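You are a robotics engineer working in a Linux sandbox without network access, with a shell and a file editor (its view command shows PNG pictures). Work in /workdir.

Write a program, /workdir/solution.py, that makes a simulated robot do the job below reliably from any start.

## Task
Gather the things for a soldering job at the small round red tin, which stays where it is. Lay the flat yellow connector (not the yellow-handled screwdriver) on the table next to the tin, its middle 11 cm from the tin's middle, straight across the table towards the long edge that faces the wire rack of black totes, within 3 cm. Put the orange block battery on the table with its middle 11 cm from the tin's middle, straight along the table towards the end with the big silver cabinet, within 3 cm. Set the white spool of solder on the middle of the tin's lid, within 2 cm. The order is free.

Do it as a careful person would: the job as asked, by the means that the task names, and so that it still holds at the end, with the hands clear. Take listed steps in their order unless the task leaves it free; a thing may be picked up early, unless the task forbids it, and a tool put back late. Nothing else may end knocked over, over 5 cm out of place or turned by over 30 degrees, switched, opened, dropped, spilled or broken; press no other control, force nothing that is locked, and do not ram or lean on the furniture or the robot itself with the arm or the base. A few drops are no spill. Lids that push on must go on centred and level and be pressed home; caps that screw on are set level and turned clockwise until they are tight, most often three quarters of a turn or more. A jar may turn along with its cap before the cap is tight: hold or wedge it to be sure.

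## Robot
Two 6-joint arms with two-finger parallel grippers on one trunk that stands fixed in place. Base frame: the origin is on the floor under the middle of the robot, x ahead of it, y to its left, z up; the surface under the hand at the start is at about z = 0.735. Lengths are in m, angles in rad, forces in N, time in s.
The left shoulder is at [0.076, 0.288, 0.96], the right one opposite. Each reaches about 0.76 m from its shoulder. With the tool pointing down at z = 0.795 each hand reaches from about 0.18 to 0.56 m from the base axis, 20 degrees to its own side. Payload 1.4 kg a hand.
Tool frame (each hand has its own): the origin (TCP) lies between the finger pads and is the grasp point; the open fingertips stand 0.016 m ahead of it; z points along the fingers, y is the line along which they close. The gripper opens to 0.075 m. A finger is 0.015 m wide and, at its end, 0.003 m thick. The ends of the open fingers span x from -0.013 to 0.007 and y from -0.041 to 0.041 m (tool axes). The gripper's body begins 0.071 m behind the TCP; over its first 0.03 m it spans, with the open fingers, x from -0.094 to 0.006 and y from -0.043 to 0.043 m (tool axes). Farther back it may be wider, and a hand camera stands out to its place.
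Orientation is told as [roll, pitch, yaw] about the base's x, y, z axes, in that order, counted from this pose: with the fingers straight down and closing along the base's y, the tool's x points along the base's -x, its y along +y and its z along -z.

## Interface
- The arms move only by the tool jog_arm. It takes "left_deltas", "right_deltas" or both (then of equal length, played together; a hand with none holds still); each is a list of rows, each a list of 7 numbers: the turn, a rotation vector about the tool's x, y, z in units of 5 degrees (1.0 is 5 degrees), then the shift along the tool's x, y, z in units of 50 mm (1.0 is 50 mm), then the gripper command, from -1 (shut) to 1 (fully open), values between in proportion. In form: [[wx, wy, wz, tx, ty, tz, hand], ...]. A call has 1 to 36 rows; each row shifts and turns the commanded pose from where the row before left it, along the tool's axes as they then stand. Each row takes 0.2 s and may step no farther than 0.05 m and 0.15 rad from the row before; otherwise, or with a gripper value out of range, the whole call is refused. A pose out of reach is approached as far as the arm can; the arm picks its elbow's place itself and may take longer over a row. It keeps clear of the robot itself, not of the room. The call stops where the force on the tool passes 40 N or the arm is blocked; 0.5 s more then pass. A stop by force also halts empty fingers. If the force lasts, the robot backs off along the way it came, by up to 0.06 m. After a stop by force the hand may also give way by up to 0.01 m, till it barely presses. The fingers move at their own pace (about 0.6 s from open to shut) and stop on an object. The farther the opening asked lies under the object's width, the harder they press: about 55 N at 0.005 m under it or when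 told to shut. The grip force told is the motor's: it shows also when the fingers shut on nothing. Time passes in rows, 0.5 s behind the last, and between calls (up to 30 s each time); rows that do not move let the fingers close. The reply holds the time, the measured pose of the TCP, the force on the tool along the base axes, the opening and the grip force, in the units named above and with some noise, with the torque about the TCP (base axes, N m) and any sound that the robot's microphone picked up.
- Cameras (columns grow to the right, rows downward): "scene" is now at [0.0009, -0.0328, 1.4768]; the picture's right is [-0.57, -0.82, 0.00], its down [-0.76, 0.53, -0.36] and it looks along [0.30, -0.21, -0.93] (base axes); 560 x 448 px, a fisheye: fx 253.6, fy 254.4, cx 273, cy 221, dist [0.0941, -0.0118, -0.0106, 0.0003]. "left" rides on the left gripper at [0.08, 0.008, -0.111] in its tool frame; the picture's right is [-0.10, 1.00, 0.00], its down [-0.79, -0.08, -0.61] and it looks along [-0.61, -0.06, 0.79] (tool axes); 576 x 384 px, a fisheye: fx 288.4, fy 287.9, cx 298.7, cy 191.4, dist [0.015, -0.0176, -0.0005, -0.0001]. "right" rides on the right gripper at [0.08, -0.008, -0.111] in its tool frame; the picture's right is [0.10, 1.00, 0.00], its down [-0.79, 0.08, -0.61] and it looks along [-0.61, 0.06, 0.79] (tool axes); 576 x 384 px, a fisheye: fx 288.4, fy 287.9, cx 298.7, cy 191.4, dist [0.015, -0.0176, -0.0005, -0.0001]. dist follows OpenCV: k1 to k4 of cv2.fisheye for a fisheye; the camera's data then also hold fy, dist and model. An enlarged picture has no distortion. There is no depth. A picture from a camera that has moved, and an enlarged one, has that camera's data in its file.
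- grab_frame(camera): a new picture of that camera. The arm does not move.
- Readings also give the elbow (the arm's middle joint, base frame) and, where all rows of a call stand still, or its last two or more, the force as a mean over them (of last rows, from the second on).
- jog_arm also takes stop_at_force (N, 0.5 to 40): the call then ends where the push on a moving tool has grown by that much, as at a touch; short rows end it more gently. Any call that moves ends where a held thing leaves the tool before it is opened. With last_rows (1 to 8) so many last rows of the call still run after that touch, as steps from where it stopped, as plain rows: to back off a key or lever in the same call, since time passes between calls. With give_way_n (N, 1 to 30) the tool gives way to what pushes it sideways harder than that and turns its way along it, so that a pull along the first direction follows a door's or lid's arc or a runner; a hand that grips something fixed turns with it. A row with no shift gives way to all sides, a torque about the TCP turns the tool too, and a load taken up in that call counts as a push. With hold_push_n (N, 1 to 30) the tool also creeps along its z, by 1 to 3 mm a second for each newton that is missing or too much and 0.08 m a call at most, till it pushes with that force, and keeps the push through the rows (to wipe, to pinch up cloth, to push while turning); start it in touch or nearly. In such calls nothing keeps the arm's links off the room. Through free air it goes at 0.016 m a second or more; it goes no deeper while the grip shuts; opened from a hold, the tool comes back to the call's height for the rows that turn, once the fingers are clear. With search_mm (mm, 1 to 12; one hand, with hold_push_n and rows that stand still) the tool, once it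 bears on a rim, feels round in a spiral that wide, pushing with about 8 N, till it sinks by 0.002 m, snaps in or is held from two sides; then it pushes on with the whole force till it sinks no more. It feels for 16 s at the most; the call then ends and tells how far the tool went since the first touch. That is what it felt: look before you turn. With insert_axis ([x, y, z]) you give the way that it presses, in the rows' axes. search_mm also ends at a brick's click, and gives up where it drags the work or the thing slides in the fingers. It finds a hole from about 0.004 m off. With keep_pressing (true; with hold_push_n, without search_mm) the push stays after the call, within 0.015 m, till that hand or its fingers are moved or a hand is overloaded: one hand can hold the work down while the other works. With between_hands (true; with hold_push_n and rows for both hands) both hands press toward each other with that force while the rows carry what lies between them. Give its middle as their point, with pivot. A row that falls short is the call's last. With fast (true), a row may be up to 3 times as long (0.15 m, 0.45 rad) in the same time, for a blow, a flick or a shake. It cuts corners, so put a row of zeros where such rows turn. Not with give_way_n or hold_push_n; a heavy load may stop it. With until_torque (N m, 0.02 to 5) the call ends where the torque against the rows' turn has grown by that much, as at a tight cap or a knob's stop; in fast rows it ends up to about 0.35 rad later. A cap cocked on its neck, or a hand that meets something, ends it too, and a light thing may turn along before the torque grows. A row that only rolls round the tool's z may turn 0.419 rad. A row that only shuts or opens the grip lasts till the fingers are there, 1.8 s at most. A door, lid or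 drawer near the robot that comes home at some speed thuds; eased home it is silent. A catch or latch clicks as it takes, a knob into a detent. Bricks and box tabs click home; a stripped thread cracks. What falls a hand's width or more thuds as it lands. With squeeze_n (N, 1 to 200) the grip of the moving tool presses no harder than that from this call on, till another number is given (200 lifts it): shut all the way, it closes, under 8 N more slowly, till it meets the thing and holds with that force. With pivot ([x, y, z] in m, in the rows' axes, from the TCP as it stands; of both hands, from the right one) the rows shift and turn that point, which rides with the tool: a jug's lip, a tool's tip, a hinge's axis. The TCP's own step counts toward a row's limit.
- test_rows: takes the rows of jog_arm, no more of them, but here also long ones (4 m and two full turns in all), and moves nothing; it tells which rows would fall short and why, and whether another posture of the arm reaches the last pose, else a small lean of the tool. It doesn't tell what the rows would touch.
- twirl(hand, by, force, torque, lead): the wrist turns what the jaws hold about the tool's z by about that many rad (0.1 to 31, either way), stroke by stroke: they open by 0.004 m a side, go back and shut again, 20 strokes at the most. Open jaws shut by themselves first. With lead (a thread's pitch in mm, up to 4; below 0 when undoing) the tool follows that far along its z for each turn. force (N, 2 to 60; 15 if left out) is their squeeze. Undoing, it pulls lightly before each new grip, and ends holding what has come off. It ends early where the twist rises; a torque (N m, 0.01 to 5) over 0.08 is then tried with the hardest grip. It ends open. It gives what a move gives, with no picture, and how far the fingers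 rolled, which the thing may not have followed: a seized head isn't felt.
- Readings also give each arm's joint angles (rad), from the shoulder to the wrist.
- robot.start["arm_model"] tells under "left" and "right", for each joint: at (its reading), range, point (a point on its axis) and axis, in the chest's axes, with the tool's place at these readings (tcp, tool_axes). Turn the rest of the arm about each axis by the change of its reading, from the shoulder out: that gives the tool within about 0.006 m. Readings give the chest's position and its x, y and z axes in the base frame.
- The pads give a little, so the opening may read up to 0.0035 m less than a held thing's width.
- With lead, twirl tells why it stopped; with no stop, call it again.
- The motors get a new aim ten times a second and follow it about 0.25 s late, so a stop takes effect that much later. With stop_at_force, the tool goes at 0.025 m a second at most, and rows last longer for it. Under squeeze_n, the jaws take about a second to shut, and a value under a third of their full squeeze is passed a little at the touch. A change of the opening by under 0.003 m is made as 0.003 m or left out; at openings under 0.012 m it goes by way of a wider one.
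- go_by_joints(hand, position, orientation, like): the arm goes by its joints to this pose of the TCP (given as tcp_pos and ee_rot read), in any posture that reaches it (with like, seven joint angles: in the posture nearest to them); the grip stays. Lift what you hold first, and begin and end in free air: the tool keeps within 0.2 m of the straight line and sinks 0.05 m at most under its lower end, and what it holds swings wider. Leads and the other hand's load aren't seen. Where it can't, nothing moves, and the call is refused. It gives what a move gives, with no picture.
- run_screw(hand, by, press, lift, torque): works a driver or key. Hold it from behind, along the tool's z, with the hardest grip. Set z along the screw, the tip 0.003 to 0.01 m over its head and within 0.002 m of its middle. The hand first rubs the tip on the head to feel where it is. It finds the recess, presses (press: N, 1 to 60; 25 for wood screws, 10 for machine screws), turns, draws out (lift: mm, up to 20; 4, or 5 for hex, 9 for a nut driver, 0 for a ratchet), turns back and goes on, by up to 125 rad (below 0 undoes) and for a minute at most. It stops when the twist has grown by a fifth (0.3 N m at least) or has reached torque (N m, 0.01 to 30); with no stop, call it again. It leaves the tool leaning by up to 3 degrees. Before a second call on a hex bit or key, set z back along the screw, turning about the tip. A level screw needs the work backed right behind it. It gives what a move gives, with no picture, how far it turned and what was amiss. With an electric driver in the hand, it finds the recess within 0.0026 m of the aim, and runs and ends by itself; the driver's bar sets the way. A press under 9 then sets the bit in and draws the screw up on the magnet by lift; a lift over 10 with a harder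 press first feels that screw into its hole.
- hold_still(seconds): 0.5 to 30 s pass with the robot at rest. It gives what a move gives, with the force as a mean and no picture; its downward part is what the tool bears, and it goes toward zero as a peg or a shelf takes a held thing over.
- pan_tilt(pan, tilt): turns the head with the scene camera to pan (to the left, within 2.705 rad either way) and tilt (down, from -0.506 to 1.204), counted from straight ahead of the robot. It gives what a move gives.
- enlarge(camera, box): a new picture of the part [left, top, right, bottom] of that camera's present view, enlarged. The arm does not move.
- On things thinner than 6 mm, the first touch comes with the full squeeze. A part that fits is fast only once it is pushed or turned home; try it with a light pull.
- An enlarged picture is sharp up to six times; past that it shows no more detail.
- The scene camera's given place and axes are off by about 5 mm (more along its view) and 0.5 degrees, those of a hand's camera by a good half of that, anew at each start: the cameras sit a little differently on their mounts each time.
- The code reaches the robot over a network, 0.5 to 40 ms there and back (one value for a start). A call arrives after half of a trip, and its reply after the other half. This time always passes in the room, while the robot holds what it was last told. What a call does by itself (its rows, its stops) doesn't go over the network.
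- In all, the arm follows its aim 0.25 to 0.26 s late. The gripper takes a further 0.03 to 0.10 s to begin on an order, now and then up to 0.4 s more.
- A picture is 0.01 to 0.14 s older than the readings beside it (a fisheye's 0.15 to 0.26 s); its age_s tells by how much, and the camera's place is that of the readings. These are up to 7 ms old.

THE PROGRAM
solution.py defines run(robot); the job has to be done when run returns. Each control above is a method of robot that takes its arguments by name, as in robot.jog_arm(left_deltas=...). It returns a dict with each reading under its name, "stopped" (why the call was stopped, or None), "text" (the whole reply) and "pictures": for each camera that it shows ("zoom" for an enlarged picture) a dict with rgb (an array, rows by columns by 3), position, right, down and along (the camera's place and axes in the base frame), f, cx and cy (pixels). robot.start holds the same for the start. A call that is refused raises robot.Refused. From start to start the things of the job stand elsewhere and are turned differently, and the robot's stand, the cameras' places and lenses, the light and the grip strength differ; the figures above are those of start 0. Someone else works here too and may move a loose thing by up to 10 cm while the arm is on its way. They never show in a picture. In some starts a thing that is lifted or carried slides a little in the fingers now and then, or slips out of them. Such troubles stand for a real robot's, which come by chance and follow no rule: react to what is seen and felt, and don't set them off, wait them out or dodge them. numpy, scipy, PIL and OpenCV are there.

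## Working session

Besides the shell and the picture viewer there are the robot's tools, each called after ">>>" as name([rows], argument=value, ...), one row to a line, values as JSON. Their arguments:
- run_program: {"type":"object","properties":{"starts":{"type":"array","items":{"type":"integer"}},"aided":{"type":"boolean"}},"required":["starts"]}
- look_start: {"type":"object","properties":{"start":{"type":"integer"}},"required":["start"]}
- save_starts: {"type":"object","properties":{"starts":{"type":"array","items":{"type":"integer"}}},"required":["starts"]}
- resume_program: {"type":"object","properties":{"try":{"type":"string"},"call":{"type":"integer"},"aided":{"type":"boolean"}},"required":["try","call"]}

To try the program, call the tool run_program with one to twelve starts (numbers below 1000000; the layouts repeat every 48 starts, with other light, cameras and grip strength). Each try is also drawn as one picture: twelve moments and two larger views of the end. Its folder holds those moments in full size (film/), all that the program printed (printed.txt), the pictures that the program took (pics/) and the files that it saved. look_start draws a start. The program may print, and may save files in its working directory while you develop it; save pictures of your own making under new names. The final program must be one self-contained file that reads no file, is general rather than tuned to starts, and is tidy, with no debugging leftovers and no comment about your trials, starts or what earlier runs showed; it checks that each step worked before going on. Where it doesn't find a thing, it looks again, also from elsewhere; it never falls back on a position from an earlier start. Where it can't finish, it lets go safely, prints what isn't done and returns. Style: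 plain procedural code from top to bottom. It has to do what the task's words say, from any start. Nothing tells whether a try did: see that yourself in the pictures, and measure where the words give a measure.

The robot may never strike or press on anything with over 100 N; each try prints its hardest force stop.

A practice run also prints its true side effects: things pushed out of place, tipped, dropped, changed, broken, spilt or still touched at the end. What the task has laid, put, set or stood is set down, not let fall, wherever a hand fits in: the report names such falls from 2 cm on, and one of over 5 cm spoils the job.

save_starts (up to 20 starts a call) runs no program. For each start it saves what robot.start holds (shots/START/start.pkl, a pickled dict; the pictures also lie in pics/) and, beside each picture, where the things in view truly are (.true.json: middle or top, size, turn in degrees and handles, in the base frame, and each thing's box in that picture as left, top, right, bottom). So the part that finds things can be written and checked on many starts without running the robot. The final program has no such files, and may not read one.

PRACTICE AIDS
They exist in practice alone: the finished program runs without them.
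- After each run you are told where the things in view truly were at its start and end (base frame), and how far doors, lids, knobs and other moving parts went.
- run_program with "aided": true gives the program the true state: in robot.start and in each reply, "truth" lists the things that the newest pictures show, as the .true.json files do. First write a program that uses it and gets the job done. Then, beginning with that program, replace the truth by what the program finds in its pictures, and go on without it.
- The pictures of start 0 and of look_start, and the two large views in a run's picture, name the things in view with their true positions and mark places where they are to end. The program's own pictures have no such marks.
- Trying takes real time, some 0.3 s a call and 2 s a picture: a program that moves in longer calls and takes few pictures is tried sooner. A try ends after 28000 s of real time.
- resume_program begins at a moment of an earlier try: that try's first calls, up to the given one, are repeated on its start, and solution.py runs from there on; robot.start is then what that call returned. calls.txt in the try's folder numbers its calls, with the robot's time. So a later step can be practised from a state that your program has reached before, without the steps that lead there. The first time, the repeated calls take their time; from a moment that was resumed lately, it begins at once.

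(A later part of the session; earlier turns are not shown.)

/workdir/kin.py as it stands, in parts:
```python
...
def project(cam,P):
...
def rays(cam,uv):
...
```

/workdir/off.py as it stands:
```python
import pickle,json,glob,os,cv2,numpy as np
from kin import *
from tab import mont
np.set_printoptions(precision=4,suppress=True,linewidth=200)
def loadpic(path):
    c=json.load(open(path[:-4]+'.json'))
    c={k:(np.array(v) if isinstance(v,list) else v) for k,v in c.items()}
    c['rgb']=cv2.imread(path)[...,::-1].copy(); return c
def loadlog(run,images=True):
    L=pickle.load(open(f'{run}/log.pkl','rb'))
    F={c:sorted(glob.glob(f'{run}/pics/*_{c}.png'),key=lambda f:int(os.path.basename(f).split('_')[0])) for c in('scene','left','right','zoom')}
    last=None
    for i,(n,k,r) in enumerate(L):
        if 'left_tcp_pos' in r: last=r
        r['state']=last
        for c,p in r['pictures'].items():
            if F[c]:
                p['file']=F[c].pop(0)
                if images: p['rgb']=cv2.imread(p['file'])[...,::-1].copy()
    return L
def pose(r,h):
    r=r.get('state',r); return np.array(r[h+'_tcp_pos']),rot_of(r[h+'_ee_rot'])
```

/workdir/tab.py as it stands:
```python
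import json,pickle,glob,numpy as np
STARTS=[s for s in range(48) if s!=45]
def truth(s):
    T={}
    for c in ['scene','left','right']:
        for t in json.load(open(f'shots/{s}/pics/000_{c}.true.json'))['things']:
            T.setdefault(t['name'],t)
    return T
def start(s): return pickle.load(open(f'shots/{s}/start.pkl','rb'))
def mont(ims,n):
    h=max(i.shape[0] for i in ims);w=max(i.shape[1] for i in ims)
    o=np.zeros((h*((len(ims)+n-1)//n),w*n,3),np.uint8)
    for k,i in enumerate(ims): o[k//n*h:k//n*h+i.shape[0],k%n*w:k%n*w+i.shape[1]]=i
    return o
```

View /workdir/pics/m5.png

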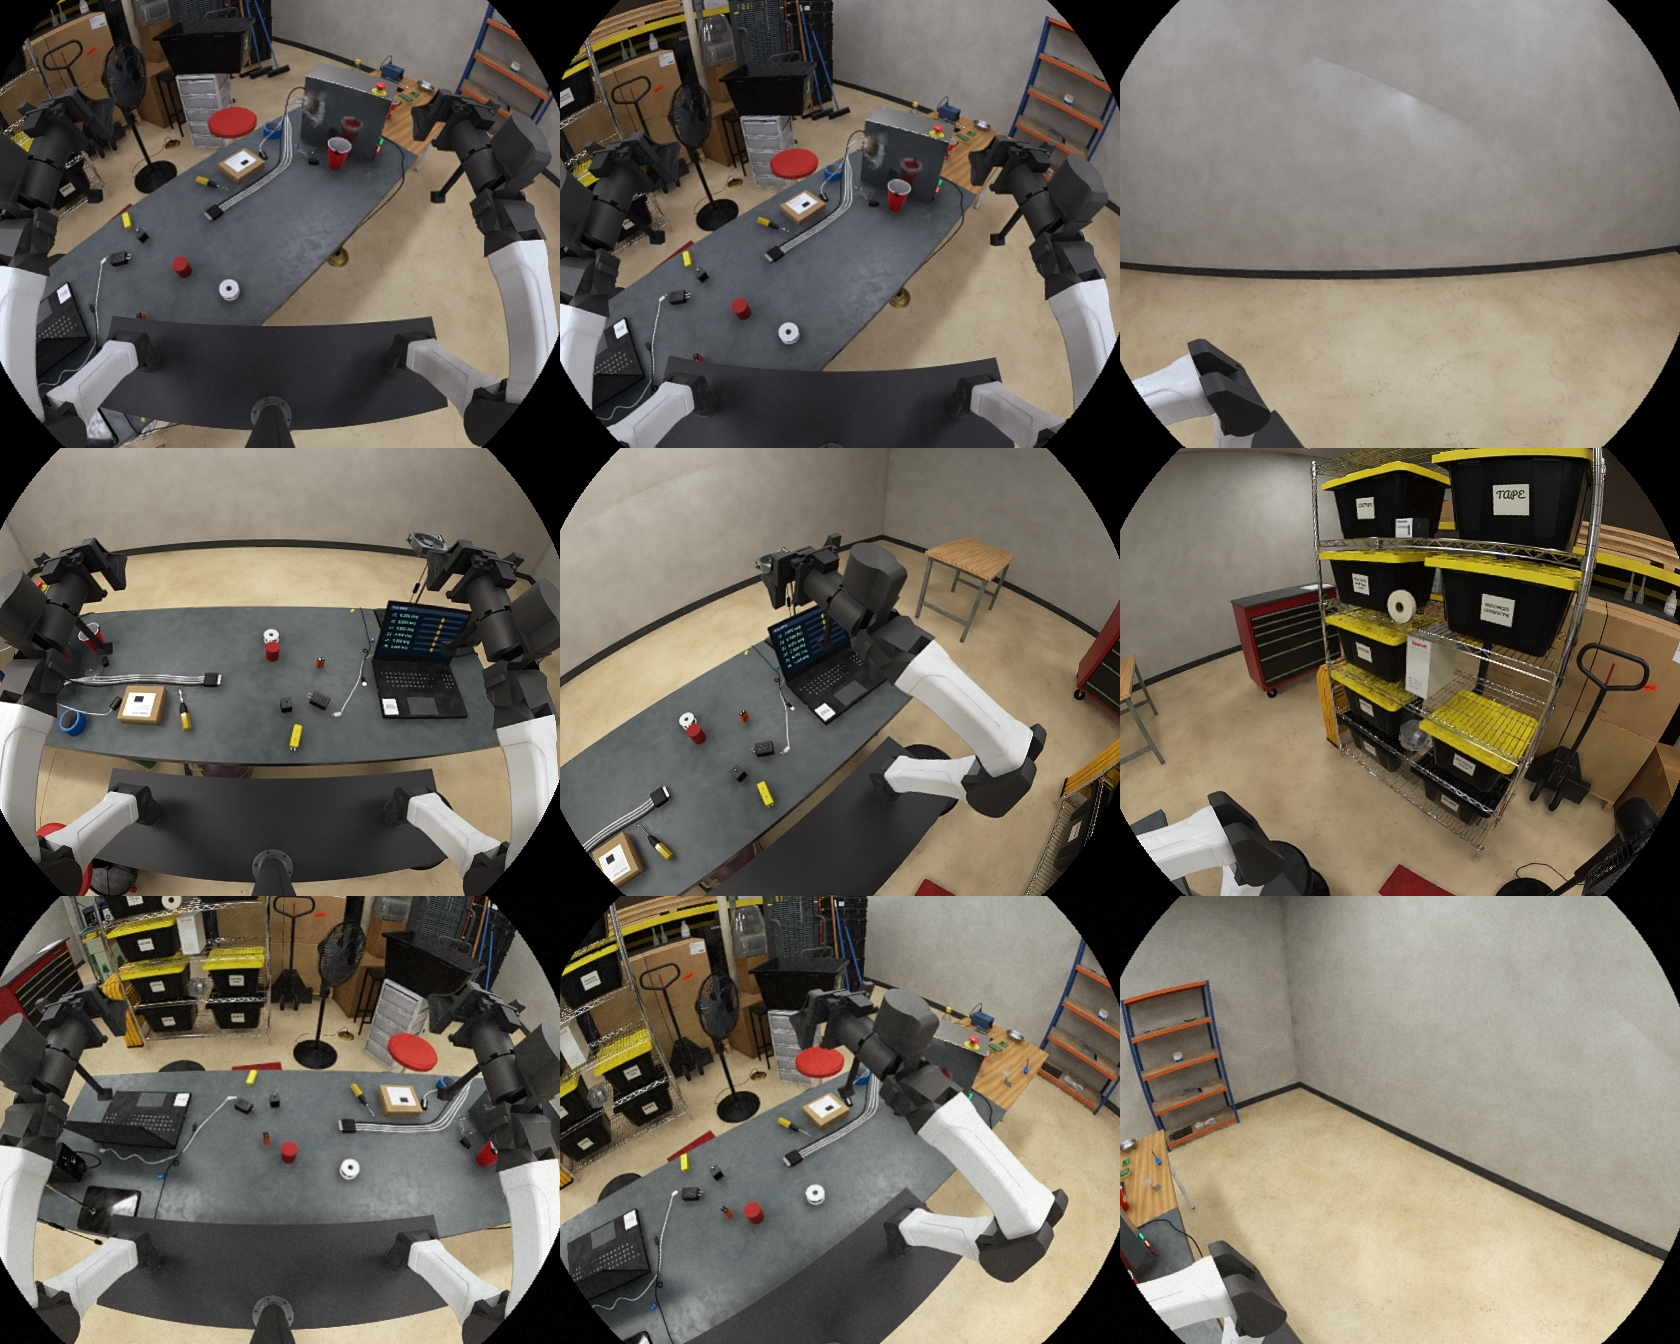

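View /workdir/pics/m6.png

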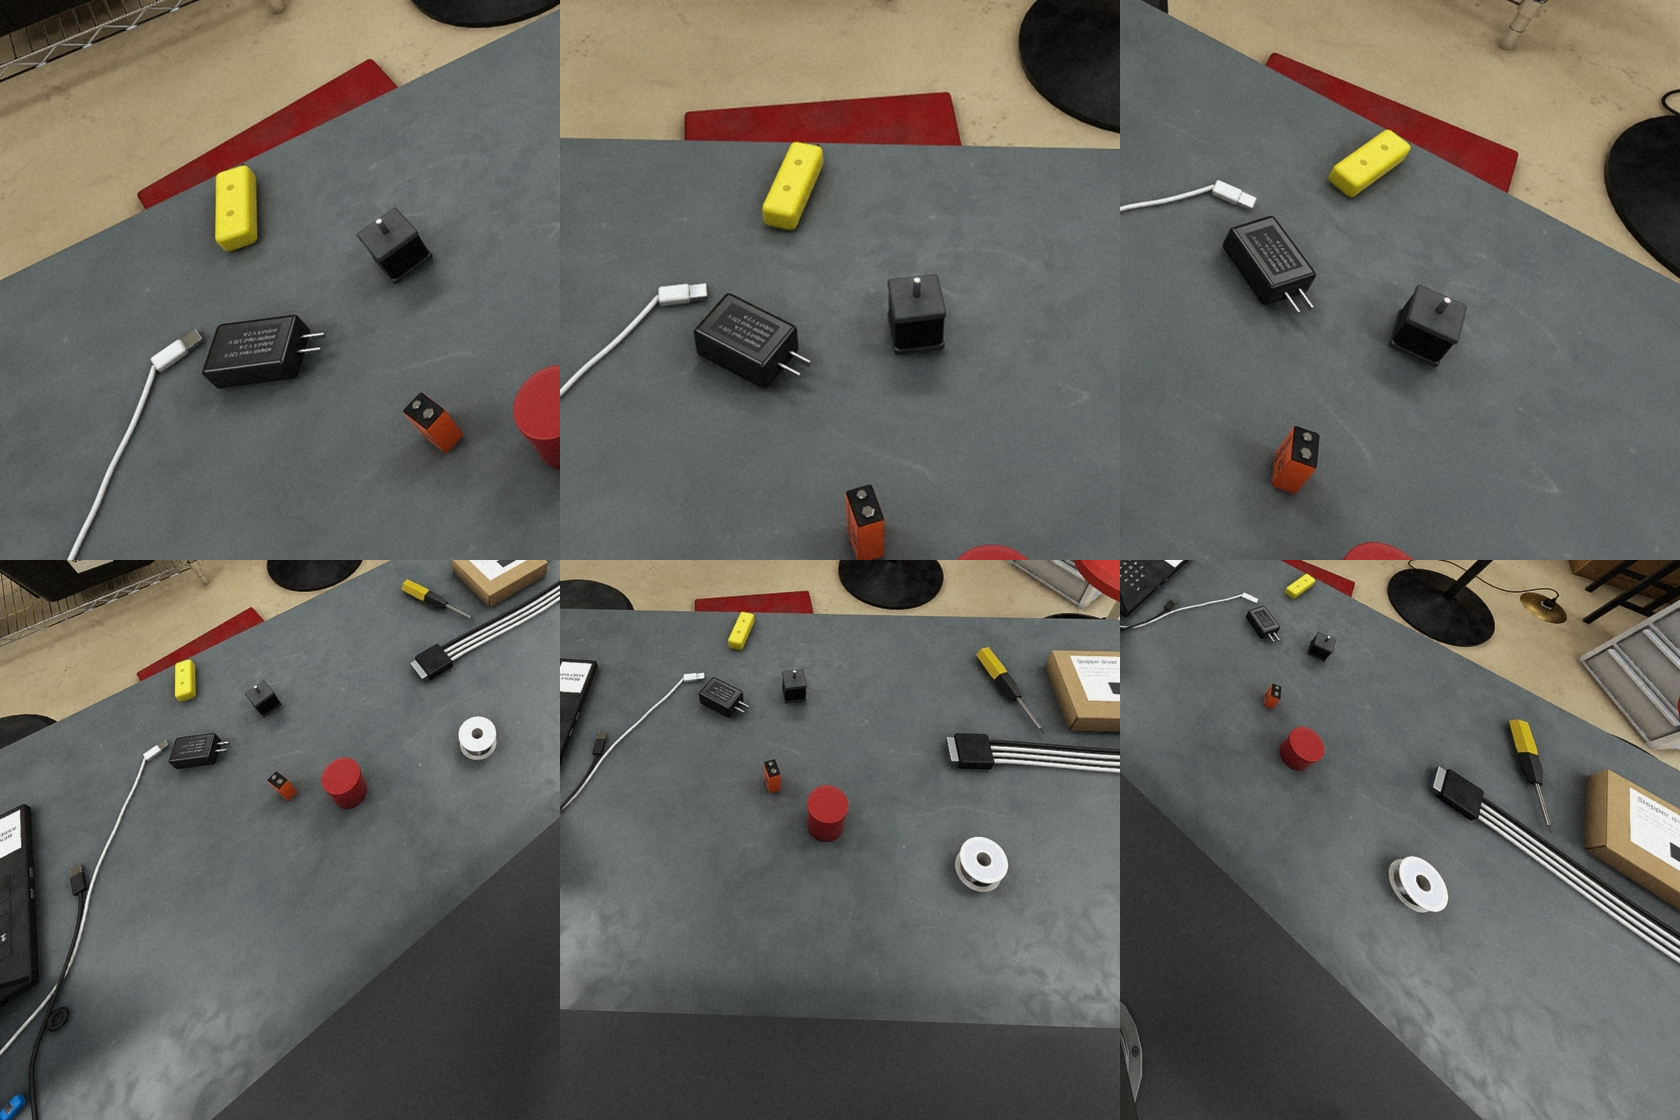

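```bash
cd /workdir; cat > st1.py <<'E'
from off import *
import sys,time
from tab import truth
def ortho(cam,o,ex,ey,n,res,z=.735):
    j,i=np.meshgrid(np.arange(n[0]),np.arange(n[1]))
    P=np.r_[o,z]+((j-n[0]/2)*res)[...,None]*np.r_[ex,0]+((i-n[1]/2)*res)[...,None]*np.r_[ey,0]
    uv=project(cam,P).astype(np.float32); H,W=cam['rgb'].shape[:2]
    ok=(uv[...,0]>1)&(uv[...,0]<W-2)&(uv[...,1]>1)&(uv[...,1]<H-2)
    return cv2.remap(cam['rgb'],uv[...,0],uv[...,1],cv2.INTER_CUBIC),ok,P
ims=[]
for s in [21,30,36,14]:
    L=loadlog(f'runs/008_start{s}')
    Z=[r['pictures']['zoom'] for n,k,r in L if n=='enlarge']
    A,B=Z[4],Z[0]   # left, right
    T=truth(s); o=.7*np.array(T['thermocouple connector']['centre'][:2])+.3*np.array(T['flux tin lid']['centre'][:2])
    b=(B['position']-A['position'])[:2]; base=np.linalg.norm(b); ex=b/base; ey=np.array([ex[1],-ex[0]])
    res=.0007;n=(560,560)
    a,oka,P=ortho(A,o,ex,ey,n,res); bb,okb,_=ortho(B,o,ex,ey,n,res)
    def prep(im):
        g=np.log(im.astype(np.float32).mean(-1)+20); return g
    ga,gb=prep(a),prep(bb)
    def band(g): return np.clip(cv2.GaussianBlur(g,(0,0),2)-cv2.GaussianBlur(g,(0,0),10),-.02,.02)
    ok=oka&okb
    def flat(g):
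        s=cv2.GaussianBlur(g,(0,0),1.2); m=np.hypot(cv2.Sobel(s,-1,1,0),cv2.Sobel(s,-1,0,1))/8
        return cv2.dilate((m>.025).astype(np.uint8),np.ones((31,31)))==0
    M=flat(ga)&flat(gb)&(cv2.erode(ok.astype(np.uint8),np.ones((31,31)))>0)&(a[...,2]>.9*a[...,0])
    fa,fb=band(ga)*M,band(gb)*M
    sh,rsp=cv2.phaseCorrelate(fa.astype(np.float32),fb.astype(np.float32))
    cc=cv2.matchTemplate(np.pad(fb,25).astype(np.float32),fa.astype(np.float32),cv2.TM_CCORR_NORMED); _,mx,_,loc=cv2.minMaxLoc(cc)
    Wm=np.array([[1,0,loc[0]-25],[0,1,loc[1]-25]],np.float32)
    e,Wm=cv2.findTransformECC(band(ga),band(gb),Wm,cv2.MOTION_AFFINE,(3,60,1e-5),M.astype(np.uint8),1)
    print(s,base,mx,np.array(loc)-25,e,Wm.ravel())
    b2=cv2.warpAffine(bb,Wm,n,flags=cv2.INTER_CUBIC|cv2.WARP_INVERSE_MAP)
    def u8(im): return cv2.GaussianBlur(np.clip((np.log(im.astype(np.float32)+20)-3)*95,0,255),(0,0),.8).astype(np.uint8)
    sg=cv2.StereoSGBM_create(minDisparity=-4,numDisparities=32,blockSize=5,P1=200,P2=2400,uniquenessRatio=5,disp12MaxDiff=1,speckleWindowSize=50,speckleRange=1,mode=cv2.STEREO_SGBM_MODE_HH)
    d=sg.compute(u8(a),u8(b2))/16.
    Hc=A['position'][2]-.735; h=Hc*d*res/(base+d*res)
    v=cv2.applyColorMap(np.clip(h/.07*255,0,255).astype(np.uint8),cv2.COLORMAP_TURBO)[...,::-1].copy(); v[(d<-4.5)|~ok]=255
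    ims+=[a,np.clip(128+2*(a.astype(int)-b2),0,255).astype(np.uint8),v]
cv2.imwrite('pics/m7.png',cv2.resize(mont(ims,3)[...,::-1],None,fx=.8,fy=.8,interpolation=cv2.INTER_AREA))
E
python3 st1.py
```

```text
21 0.10684212652320246 0.4937531650066376 [-7  3] 0.5691572688620319 [ 0.999  -0.0024 -6.6965  0.0036  0.9981  2.8995]
30 0.10712105301946953 0.5727662444114685 [  7 -10] 0.6572028469100052 [  0.9992  -0.0034   8.9391  -0.0024   1.0024 -10.3975]
36 0.10735534453393553 0.6367720365524292 [-10  -7] 0.7561557983289869 [ 1.0023 -0.0059 -9.8009  0.0041  1.0051 -9.6983]
14 0.10705722768687782 0.6487687826156616 [ -2 -12] 0.7691824803208235 [  1.0038  -0.004   -1.9209   0.0091   1.0122 -19.0211]
```

View /workdir/pics/m7.png

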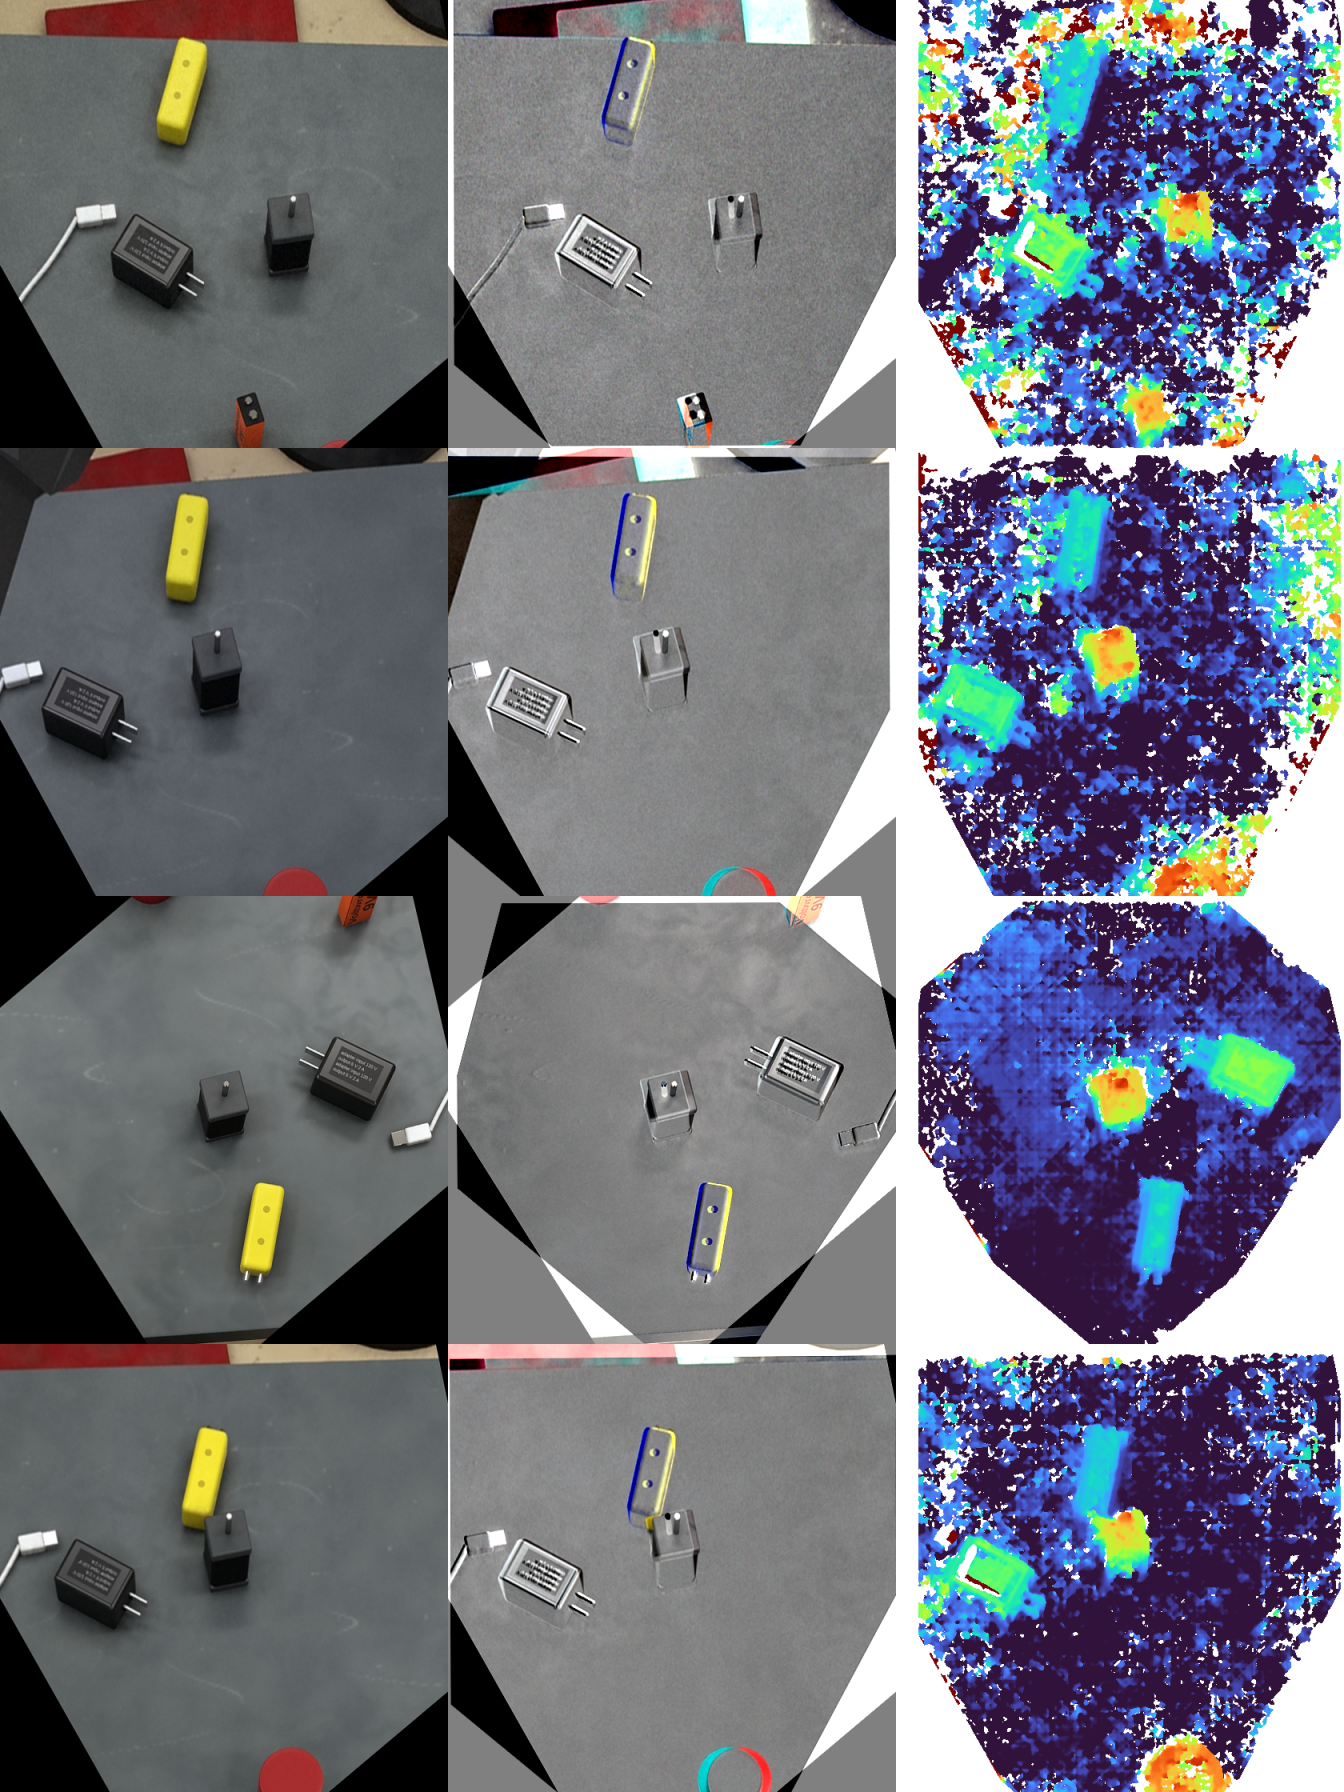

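```bash
cd /workdir; cat > col.py <<'E'
from off import *; from tab import *
out={}
for s in STARTS:
    d=start(s)
    for c in ['scene','left','right']:
        cam=d['pictures'][c]; hsv=cv2.cvtColor(cam['rgb'].astype(np.float32)/255,cv2.COLOR_RGB2HSV)
        for t in json.load(open(f'shots/{s}/pics/000_{c}.true.json'))['things']:
            if 'box' not in t: continue
            n=t['name']; l,tp,r,b=t['box']; H=hsv[max(tp,0):b+1,max(l,0):r+1].reshape(-1,3).copy()
            if len(H)==0: continue
            H[:,0]=(H[:,0]+180)%360-180
            rng={'flux tin lid':(-25,8),'block battery':(6,35),'thermocouple connector':(35,80),'screwdriver':(40,80),'small carton':(10,45)}.get(n)
            if rng:
                m=(H[:,0]>rng[0])&(H[:,0]<rng[1])&(H[:,1]>(.3 if n=='small carton' else .5))&(H[:,2]>.15)
                if m.sum()>25: out.setdefault(n,[]).append(np.median(H[m],0))
            if n=='solder spool':
                m=H[:,2]>np.percentile(H[:,2],70)
                if m.sum()>25 and H[m,2].mean()>.5: out.setdefault(n,[]).append(np.median(H[m],0))
for n,v in out.items(): print(n,len(v)); print(np.percentile(v,[0,5,50,95,100],axis=0).T)
L=loadlog('runs/008_start21'); c=[r['pictures']['scene'] for n,k,r in L if n=='grab_frame'][0]
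for z in (.88,.893,.9):
  for uv in [(113,1216-896),(433,1216-896),(438,1240-896)]:
    d=rays(c,np.array(uv,float)); print(z,c['position']+d*(z-c['position'][2])/d[2])
c=start(0)['pictures']['scene']
for uv in [(371,199),(408,248),(131,439)]:
    d=rays(c,np.array(uv,float)); print(c['position']+d*(.893-c['position'][2])/d[2])
ims=[start(s)['pictures']['left']['rgb'] for s in (3,9,17,22,30,34)]+[start(s)['pictures']['right']['rgb'] for s in (3,9,17,22,30,34)]
cv2.imwrite('pics/m8.png',mont(ims,3)[...,::-1])
E
python3 col.py
```

```text
thermocouple connector 106
[[50.0678 52.5259 56.2538 60.931  64.9655]
 [ 0.5118  0.5544  0.6642  0.7374  0.7781]
 [ 0.4549  0.6078  0.8176  0.9912  1.    ]]
block battery 123
[[10.     11.0585 13.7931 15.3475 16.7797]
 [ 0.6235  0.6581  0.7791  0.8396  0.872 ]
 [ 0.1922  0.2816  0.4627  0.6345  0.7373]]
solder spool 109
[[-165.7894 -154.9333 -120.       73.4998  179.9997]
 [   0.        0.        0.0332    0.1116    0.149 ]
 [   0.4902    0.6918    0.9569    1.        1.    ]]
flux tin lid 136
[[-4.4445 -2.9722 -0.7101  1.1377  2.2059]
 [ 0.533   0.5785  0.6761  0.7564  0.8143]
 [ 0.3059  0.4     0.6647  0.8412  0.9922]]
screwdriver 21
[[44.0322 46.4151 49.6154 53.9441 54.1278]
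 [ 0.6173  0.6203  0.7056  0.7736  0.7841]
 [ 0.4     0.5471  0.7098  0.8784  0.9843]]
small carton 8
[[32.7272 32.8227 34.4156 39.4023 40.5882]
 [ 0.3462  0.365   0.4056  0.4328  0.4342]
 [ 0.2353  0.2806  0.4333  0.8306  0.8471]]
0.88 [0.1511 0.4178 0.88  ]
0.88 [ 0.1517 -0.4174  0.88  ]
0.88 [ 0.0877 -0.4165  0.88  ]
0.893 [0.1485 0.4089 0.893 ]
0.893 [ 0.1491 -0.4086  0.893 ]
0.893 [ 0.0865 -0.4076  0.893 ]
0.9 [0.1471 0.4042 0.9   ]
0.9 [ 0.1477 -0.4038  0.9   ]
0.9 [ 0.0858 -0.4029  0.9   ]
[ 0.089  -0.4124  0.893 ]
[-0.0705 -0.4028  0.893 ]
[-0.0707  0.4236  0.893 ]
```

View /workdir/pics/m8.png

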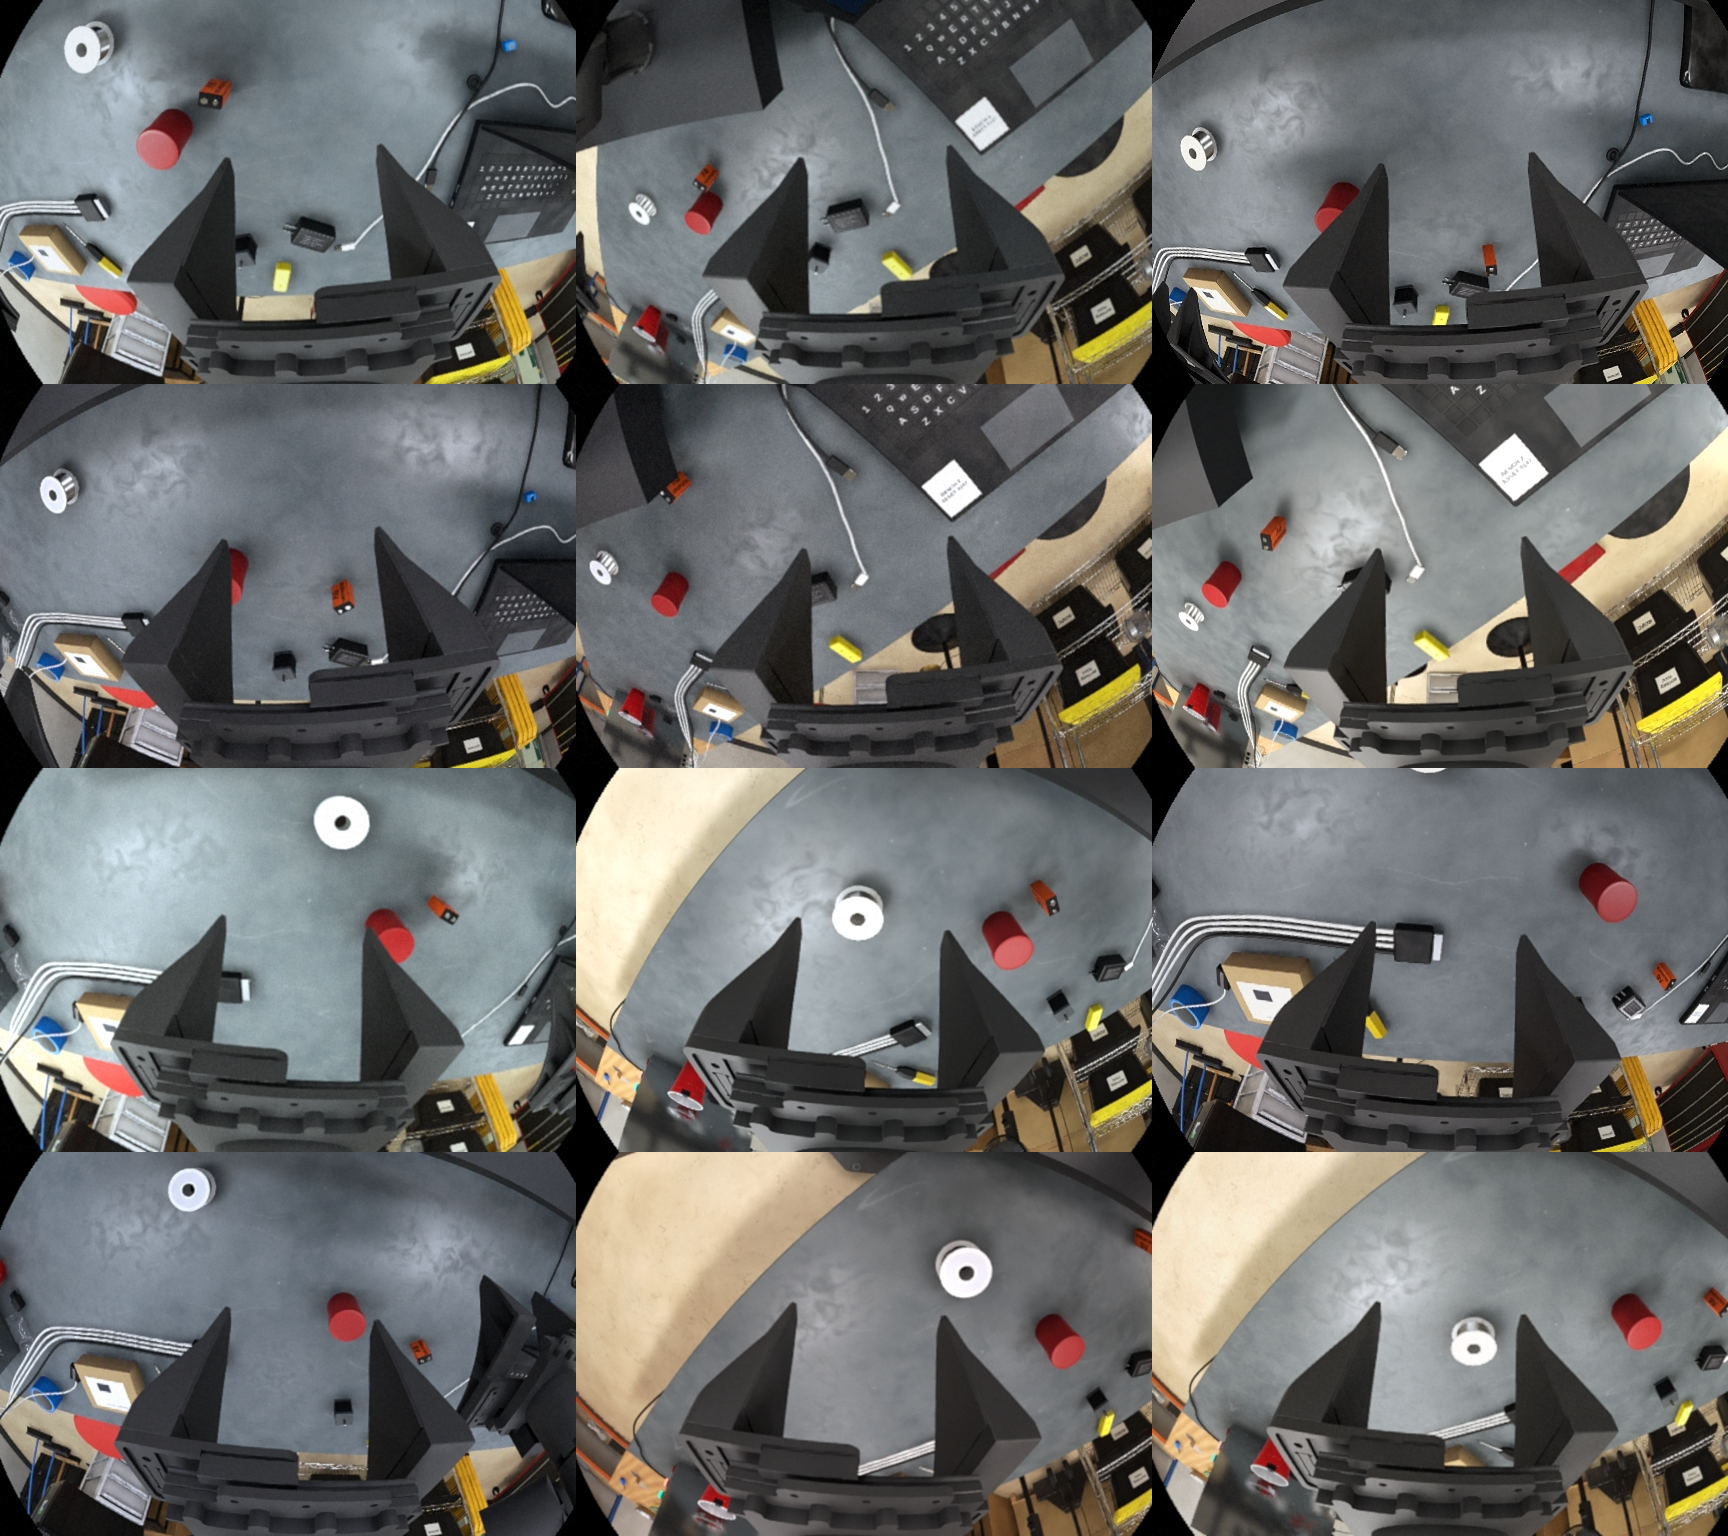

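```bash
cd /workdir; cat > vis0.py <<'E'
from off import *
from scipy.optimize import least_squares
def ring(r,z,n=32):
    a=np.arange(n)*2*np.pi/n; r=r*(1+(np.pi/n)**2/3)
    return np.c_[r*np.cos(a),r*np.sin(a),np.full(n,z)]
def block(size,edge,lift=0):
    c=np.array([[i,j,k] for i in(-1,1) for j in(-1,1) for k in(-1,1)],float)
    d=np.array([[1,0,0],[0,1,0],[0,0,1],[.71,.71,0],[.71,0,.71],[0,.71,.71],[.58,.58,.58]])
    return (c[:,None]*(np.array(size)/2-edge+edge*d)).reshape(-1,3)+[0,0,lift]
def shapes(p):
    return {'tin':[np.r_[ring(p[0],-.0295),ring(p[0],.02)],np.r_[ring(p[1],p[2]),ring(p[1],.0285),ring(p[1]-.001,.0295)]],
     'spool':[np.r_[ring(p[3],.0155),ring(p[3],.0135)],np.r_[ring(p[3],-.0155),ring(p[3],-.0135)],ring(p[4],.0155)],
     'battery':[block([p[5],p[6],p[7]],.001,p[7]/2-.024),block([p[5],p[6],.002],.001,p[7]-.025)],
     'connector':[block([p[8],p[9],p[10]],p[11])]}
def colour_mask(rgb,kind):
    hsv=cv2.cvtColor(cv2.GaussianBlur(rgb,(0,0),.8).astype(np.float32)/255,cv2.COLOR_RGB2HSV)
    h=(hsv[...,0]+180)%360-180; s,v=hsv[...,1],hsv[...,2]
    if kind=='tin': return (h>-16)&(h<6.5)&(s>.38)&(v>.1)
    if kind=='battery': return (h>=6.5)&(h<26)&(s>.5)&(v>.1)
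    if kind=='connector': return (h>44)&(h<75)&(s>.4)&(v>.3)
    return (s<.2)&(v>.85*np.percentile(v,99))
def outline(cam,kind,near):
    m=colour_mask(cam['rgb'],kind).astype(np.uint8); m=cv2.morphologyEx(m,cv2.MORPH_OPEN,np.ones((3,3)))
    n,lab,st,ce=cv2.connectedComponentsWithStats(m); uv=project(cam,near)
    c=[i for i in range(1,n) if st[i,4]>150]
    if not c: return None
    i=min(c,key=lambda i:np.linalg.norm(ce[i]-uv))
    if np.linalg.norm(ce[i]-uv)>120: return None
    cs=cv2.findContours((lab==i).astype(np.uint8),cv2.RETR_LIST if kind=='spool' else cv2.RETR_EXTERNAL,cv2.CHAIN_APPROX_NONE)[0]
    P=np.concatenate(cs)[:,0]; H,W=m.shape
    P=P[(P[:,0]>1)&(P[:,0]<W-2)&(P[:,1]>1)&(P[:,1]<H-2)]
    g=cv2.GaussianBlur((lab==i).astype(np.float32),(0,0),1.5); gx,gy=cv2.Sobel(g,-1,1,0),cv2.Sobel(g,-1,0,1)
    nn=-np.c_[gx[P[:,1],P[:,0]],gy[P[:,1],P[:,0]]]; nn/=np.linalg.norm(nn,axis=1,keepdims=True)+1e-9
    P=P+.5*nn
    return P[::max(1,len(P)//120)]
def gaps(eye,dirs,parts,c,R):
    w=c-eye; dist=np.linalg.norm(w); w=w/dist; u=np.cross(w,[.3,.5,.81]); u/=np.linalg.norm(u); B=np.c_[u,np.cross(w,u),w]
    q=dirs@B; q=q[:,:2]/q[:,2:]*dist; out=[]
    for P in parts:
        p=(P@R.T+c-eye)@B; p=p[:,:2]/p[:,2:]*dist
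        h=p[cv2.convexHull((p*1000).astype(np.float32),returnPoints=False)[:,0]]
        e=np.roll(h,-1,0)-h; nrm=np.c_[e[:,1],-e[:,0]]/(np.linalg.norm(e,axis=1,keepdims=True)+1e-12)
        out.append((q@nrm.T-(h*nrm).sum(1)).max(1))
    out=np.array(out); return out[np.abs(out).argmin(0),np.arange(len(q))]
def soft(r,s): return np.sign(r)*np.sqrt(np.log1p((r/s)**2))
P0=np.array([.025,.027,.0175,.029,.009,.026,.017,.045,.026,.076,.022,.003])
NAME={'tin':'flux tin lid','spool':'solder spool','battery':'block battery','connector':'thermocouple connector'}
def truepose(T,k):
    t=T[NAME[k]]; c=np.array(t['centre'])
    if k=='tin': c[2]=.7645
    if k=='spool': c[2]=.7505
    return c,Rot.from_euler('z',t['yaw'],degrees=True).as_matrix()
E
cat > cal1.py <<'E'
from vis0 import *; from tab import truth
T=truth(0); L=loadlog('runs/006_start0')
V=[]
for n,k,r in L[14:]:
    if n!='enlarge': continue
    cam=r['pictures']['zoom']; o={}
    for kind in('tin','spool','battery'):
        P=outline(cam,kind,truepose(T,kind)[0])
        if P is not None: o[kind]=rays(cam,P)
    V.append((cam,pose(r,'right'),o,r['state']['right_joint angles']))
def res(x,s):
    S=shapes(np.r_[x[:8],P0[8:]]); out=[(x[:8]-P0[:8])/.002]
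    for i,(cam,(p,R),o,q) in enumerate(V):
        y=x[8+6*i:14+6*i]; D=Rot.from_rotvec(y[3:]).as_matrix(); eye=p+y[:3]+D@(cam['position']-p)
        out.append(y/[.02,.02,.02,.1,.1,.1])
        for k,d in o.items(): out.append(soft(gaps(eye,d@D.T,S[k],*truepose(T,k)),s))
    return np.concatenate(out)
x=np.r_[P0[:8],np.zeros(6*len(V))]
for s in(.005,.0015,.0005):
    x=least_squares(res,x,args=(s,),x_scale=.01,max_nfev=25,diff_step=None).x
print(x[:8]*1000)
ims=[]
for i,(cam,(p,R),o,q) in enumerate(V):
    y=x[8+6*i:14+6*i]; print(list(o),(y[:3]*1000).round(1),np.degrees(y[3:]).round(2),'tool',np.degrees(R.T@y[3:]).round(2),q)
    D=Rot.from_rotvec(y[3:]).as_matrix(); c=dict(cam); c['position']=p+y[:3]+D@(cam['position']-p)
    for k in('right','down','along'): c[k]=D@cam[k]
    im=cam['rgb'].copy(); S=shapes(np.r_[x[:8],P0[8:]])
    for k in o:
        cc,RR=truepose(T,k)
        for P in S[k]: cv2.polylines(im,[(cv2.convexHull(project(c,P@RR.T+cc).astype(np.float32))*16).astype(np.int32)],True,(0,255,0),1,cv2.LINE_AA,4)
    ims.append(im)
cv2.imwrite('pics/m9.png',mont(ims[:6],3)[...,::-1])
E
time python3 cal1.py
```

```text
[24.881  26.554  18.1369 28.678   9.075  25.2755 16.6287 46.4887]
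['tin', 'spool', 'battery'] [ 0.6 -3.6  3.3] [-0.44 -0.43 -0.44] tool [ 0.55 -0.27  0.44] [0.508, 0.538, 0.0, 1.59, 1.018, 1.576, 0.202]
['tin', 'spool', 'battery'] [-0.7 -4.1  3.1] [-0.41 -0.42 -0.63] tool [0.57 0.05 0.64] [0.576, 0.532, 0.0, 1.599, 1.023, 1.571, -0.316]
['tin', 'spool', 'battery'] [-0.8 -1.1  3.1] [-0.89 -0.53  0.42] tool [ 0.45 -0.95 -0.41] [0.433, 0.459, 0.0, 1.714, 0.983, 1.571, 1.026]
['tin', 'battery'] [-2.3 -5.5  2. ] [-0.52 -0.04 -0.68] tool [0.7  0.21 0.45] [0.574, 0.394, 0.0, 1.813, 0.546, 1.604, 0.08]
['battery'] [-4.7 -2.3 -0.2] [-1.3   1.33 -0.57] tool [0.76 1.79 0.06] [0.567, 0.347, 0.0, 2.061, -0.054, 1.613, 0.047]
['tin', 'spool', 'battery'] [-0.5 -1.3  2.9] [-0.49 -0.67 -0.16] tool [ 0.67 -0.49  0.16] [0.513, 0.525, 0.0, 1.59, 1.026, 1.574, 0.202]
['tin', 'spool', 'battery'] [-1.1 -1.   2.6] [-0.56 -0.69 -0.23] tool [ 0.74 -0.48  0.25] [0.511, 0.499, 0.0, 1.421, 1.241, 1.574, 0.204]
real	0m7.184s
user	0m9.534s
sys	0m0.218s
```

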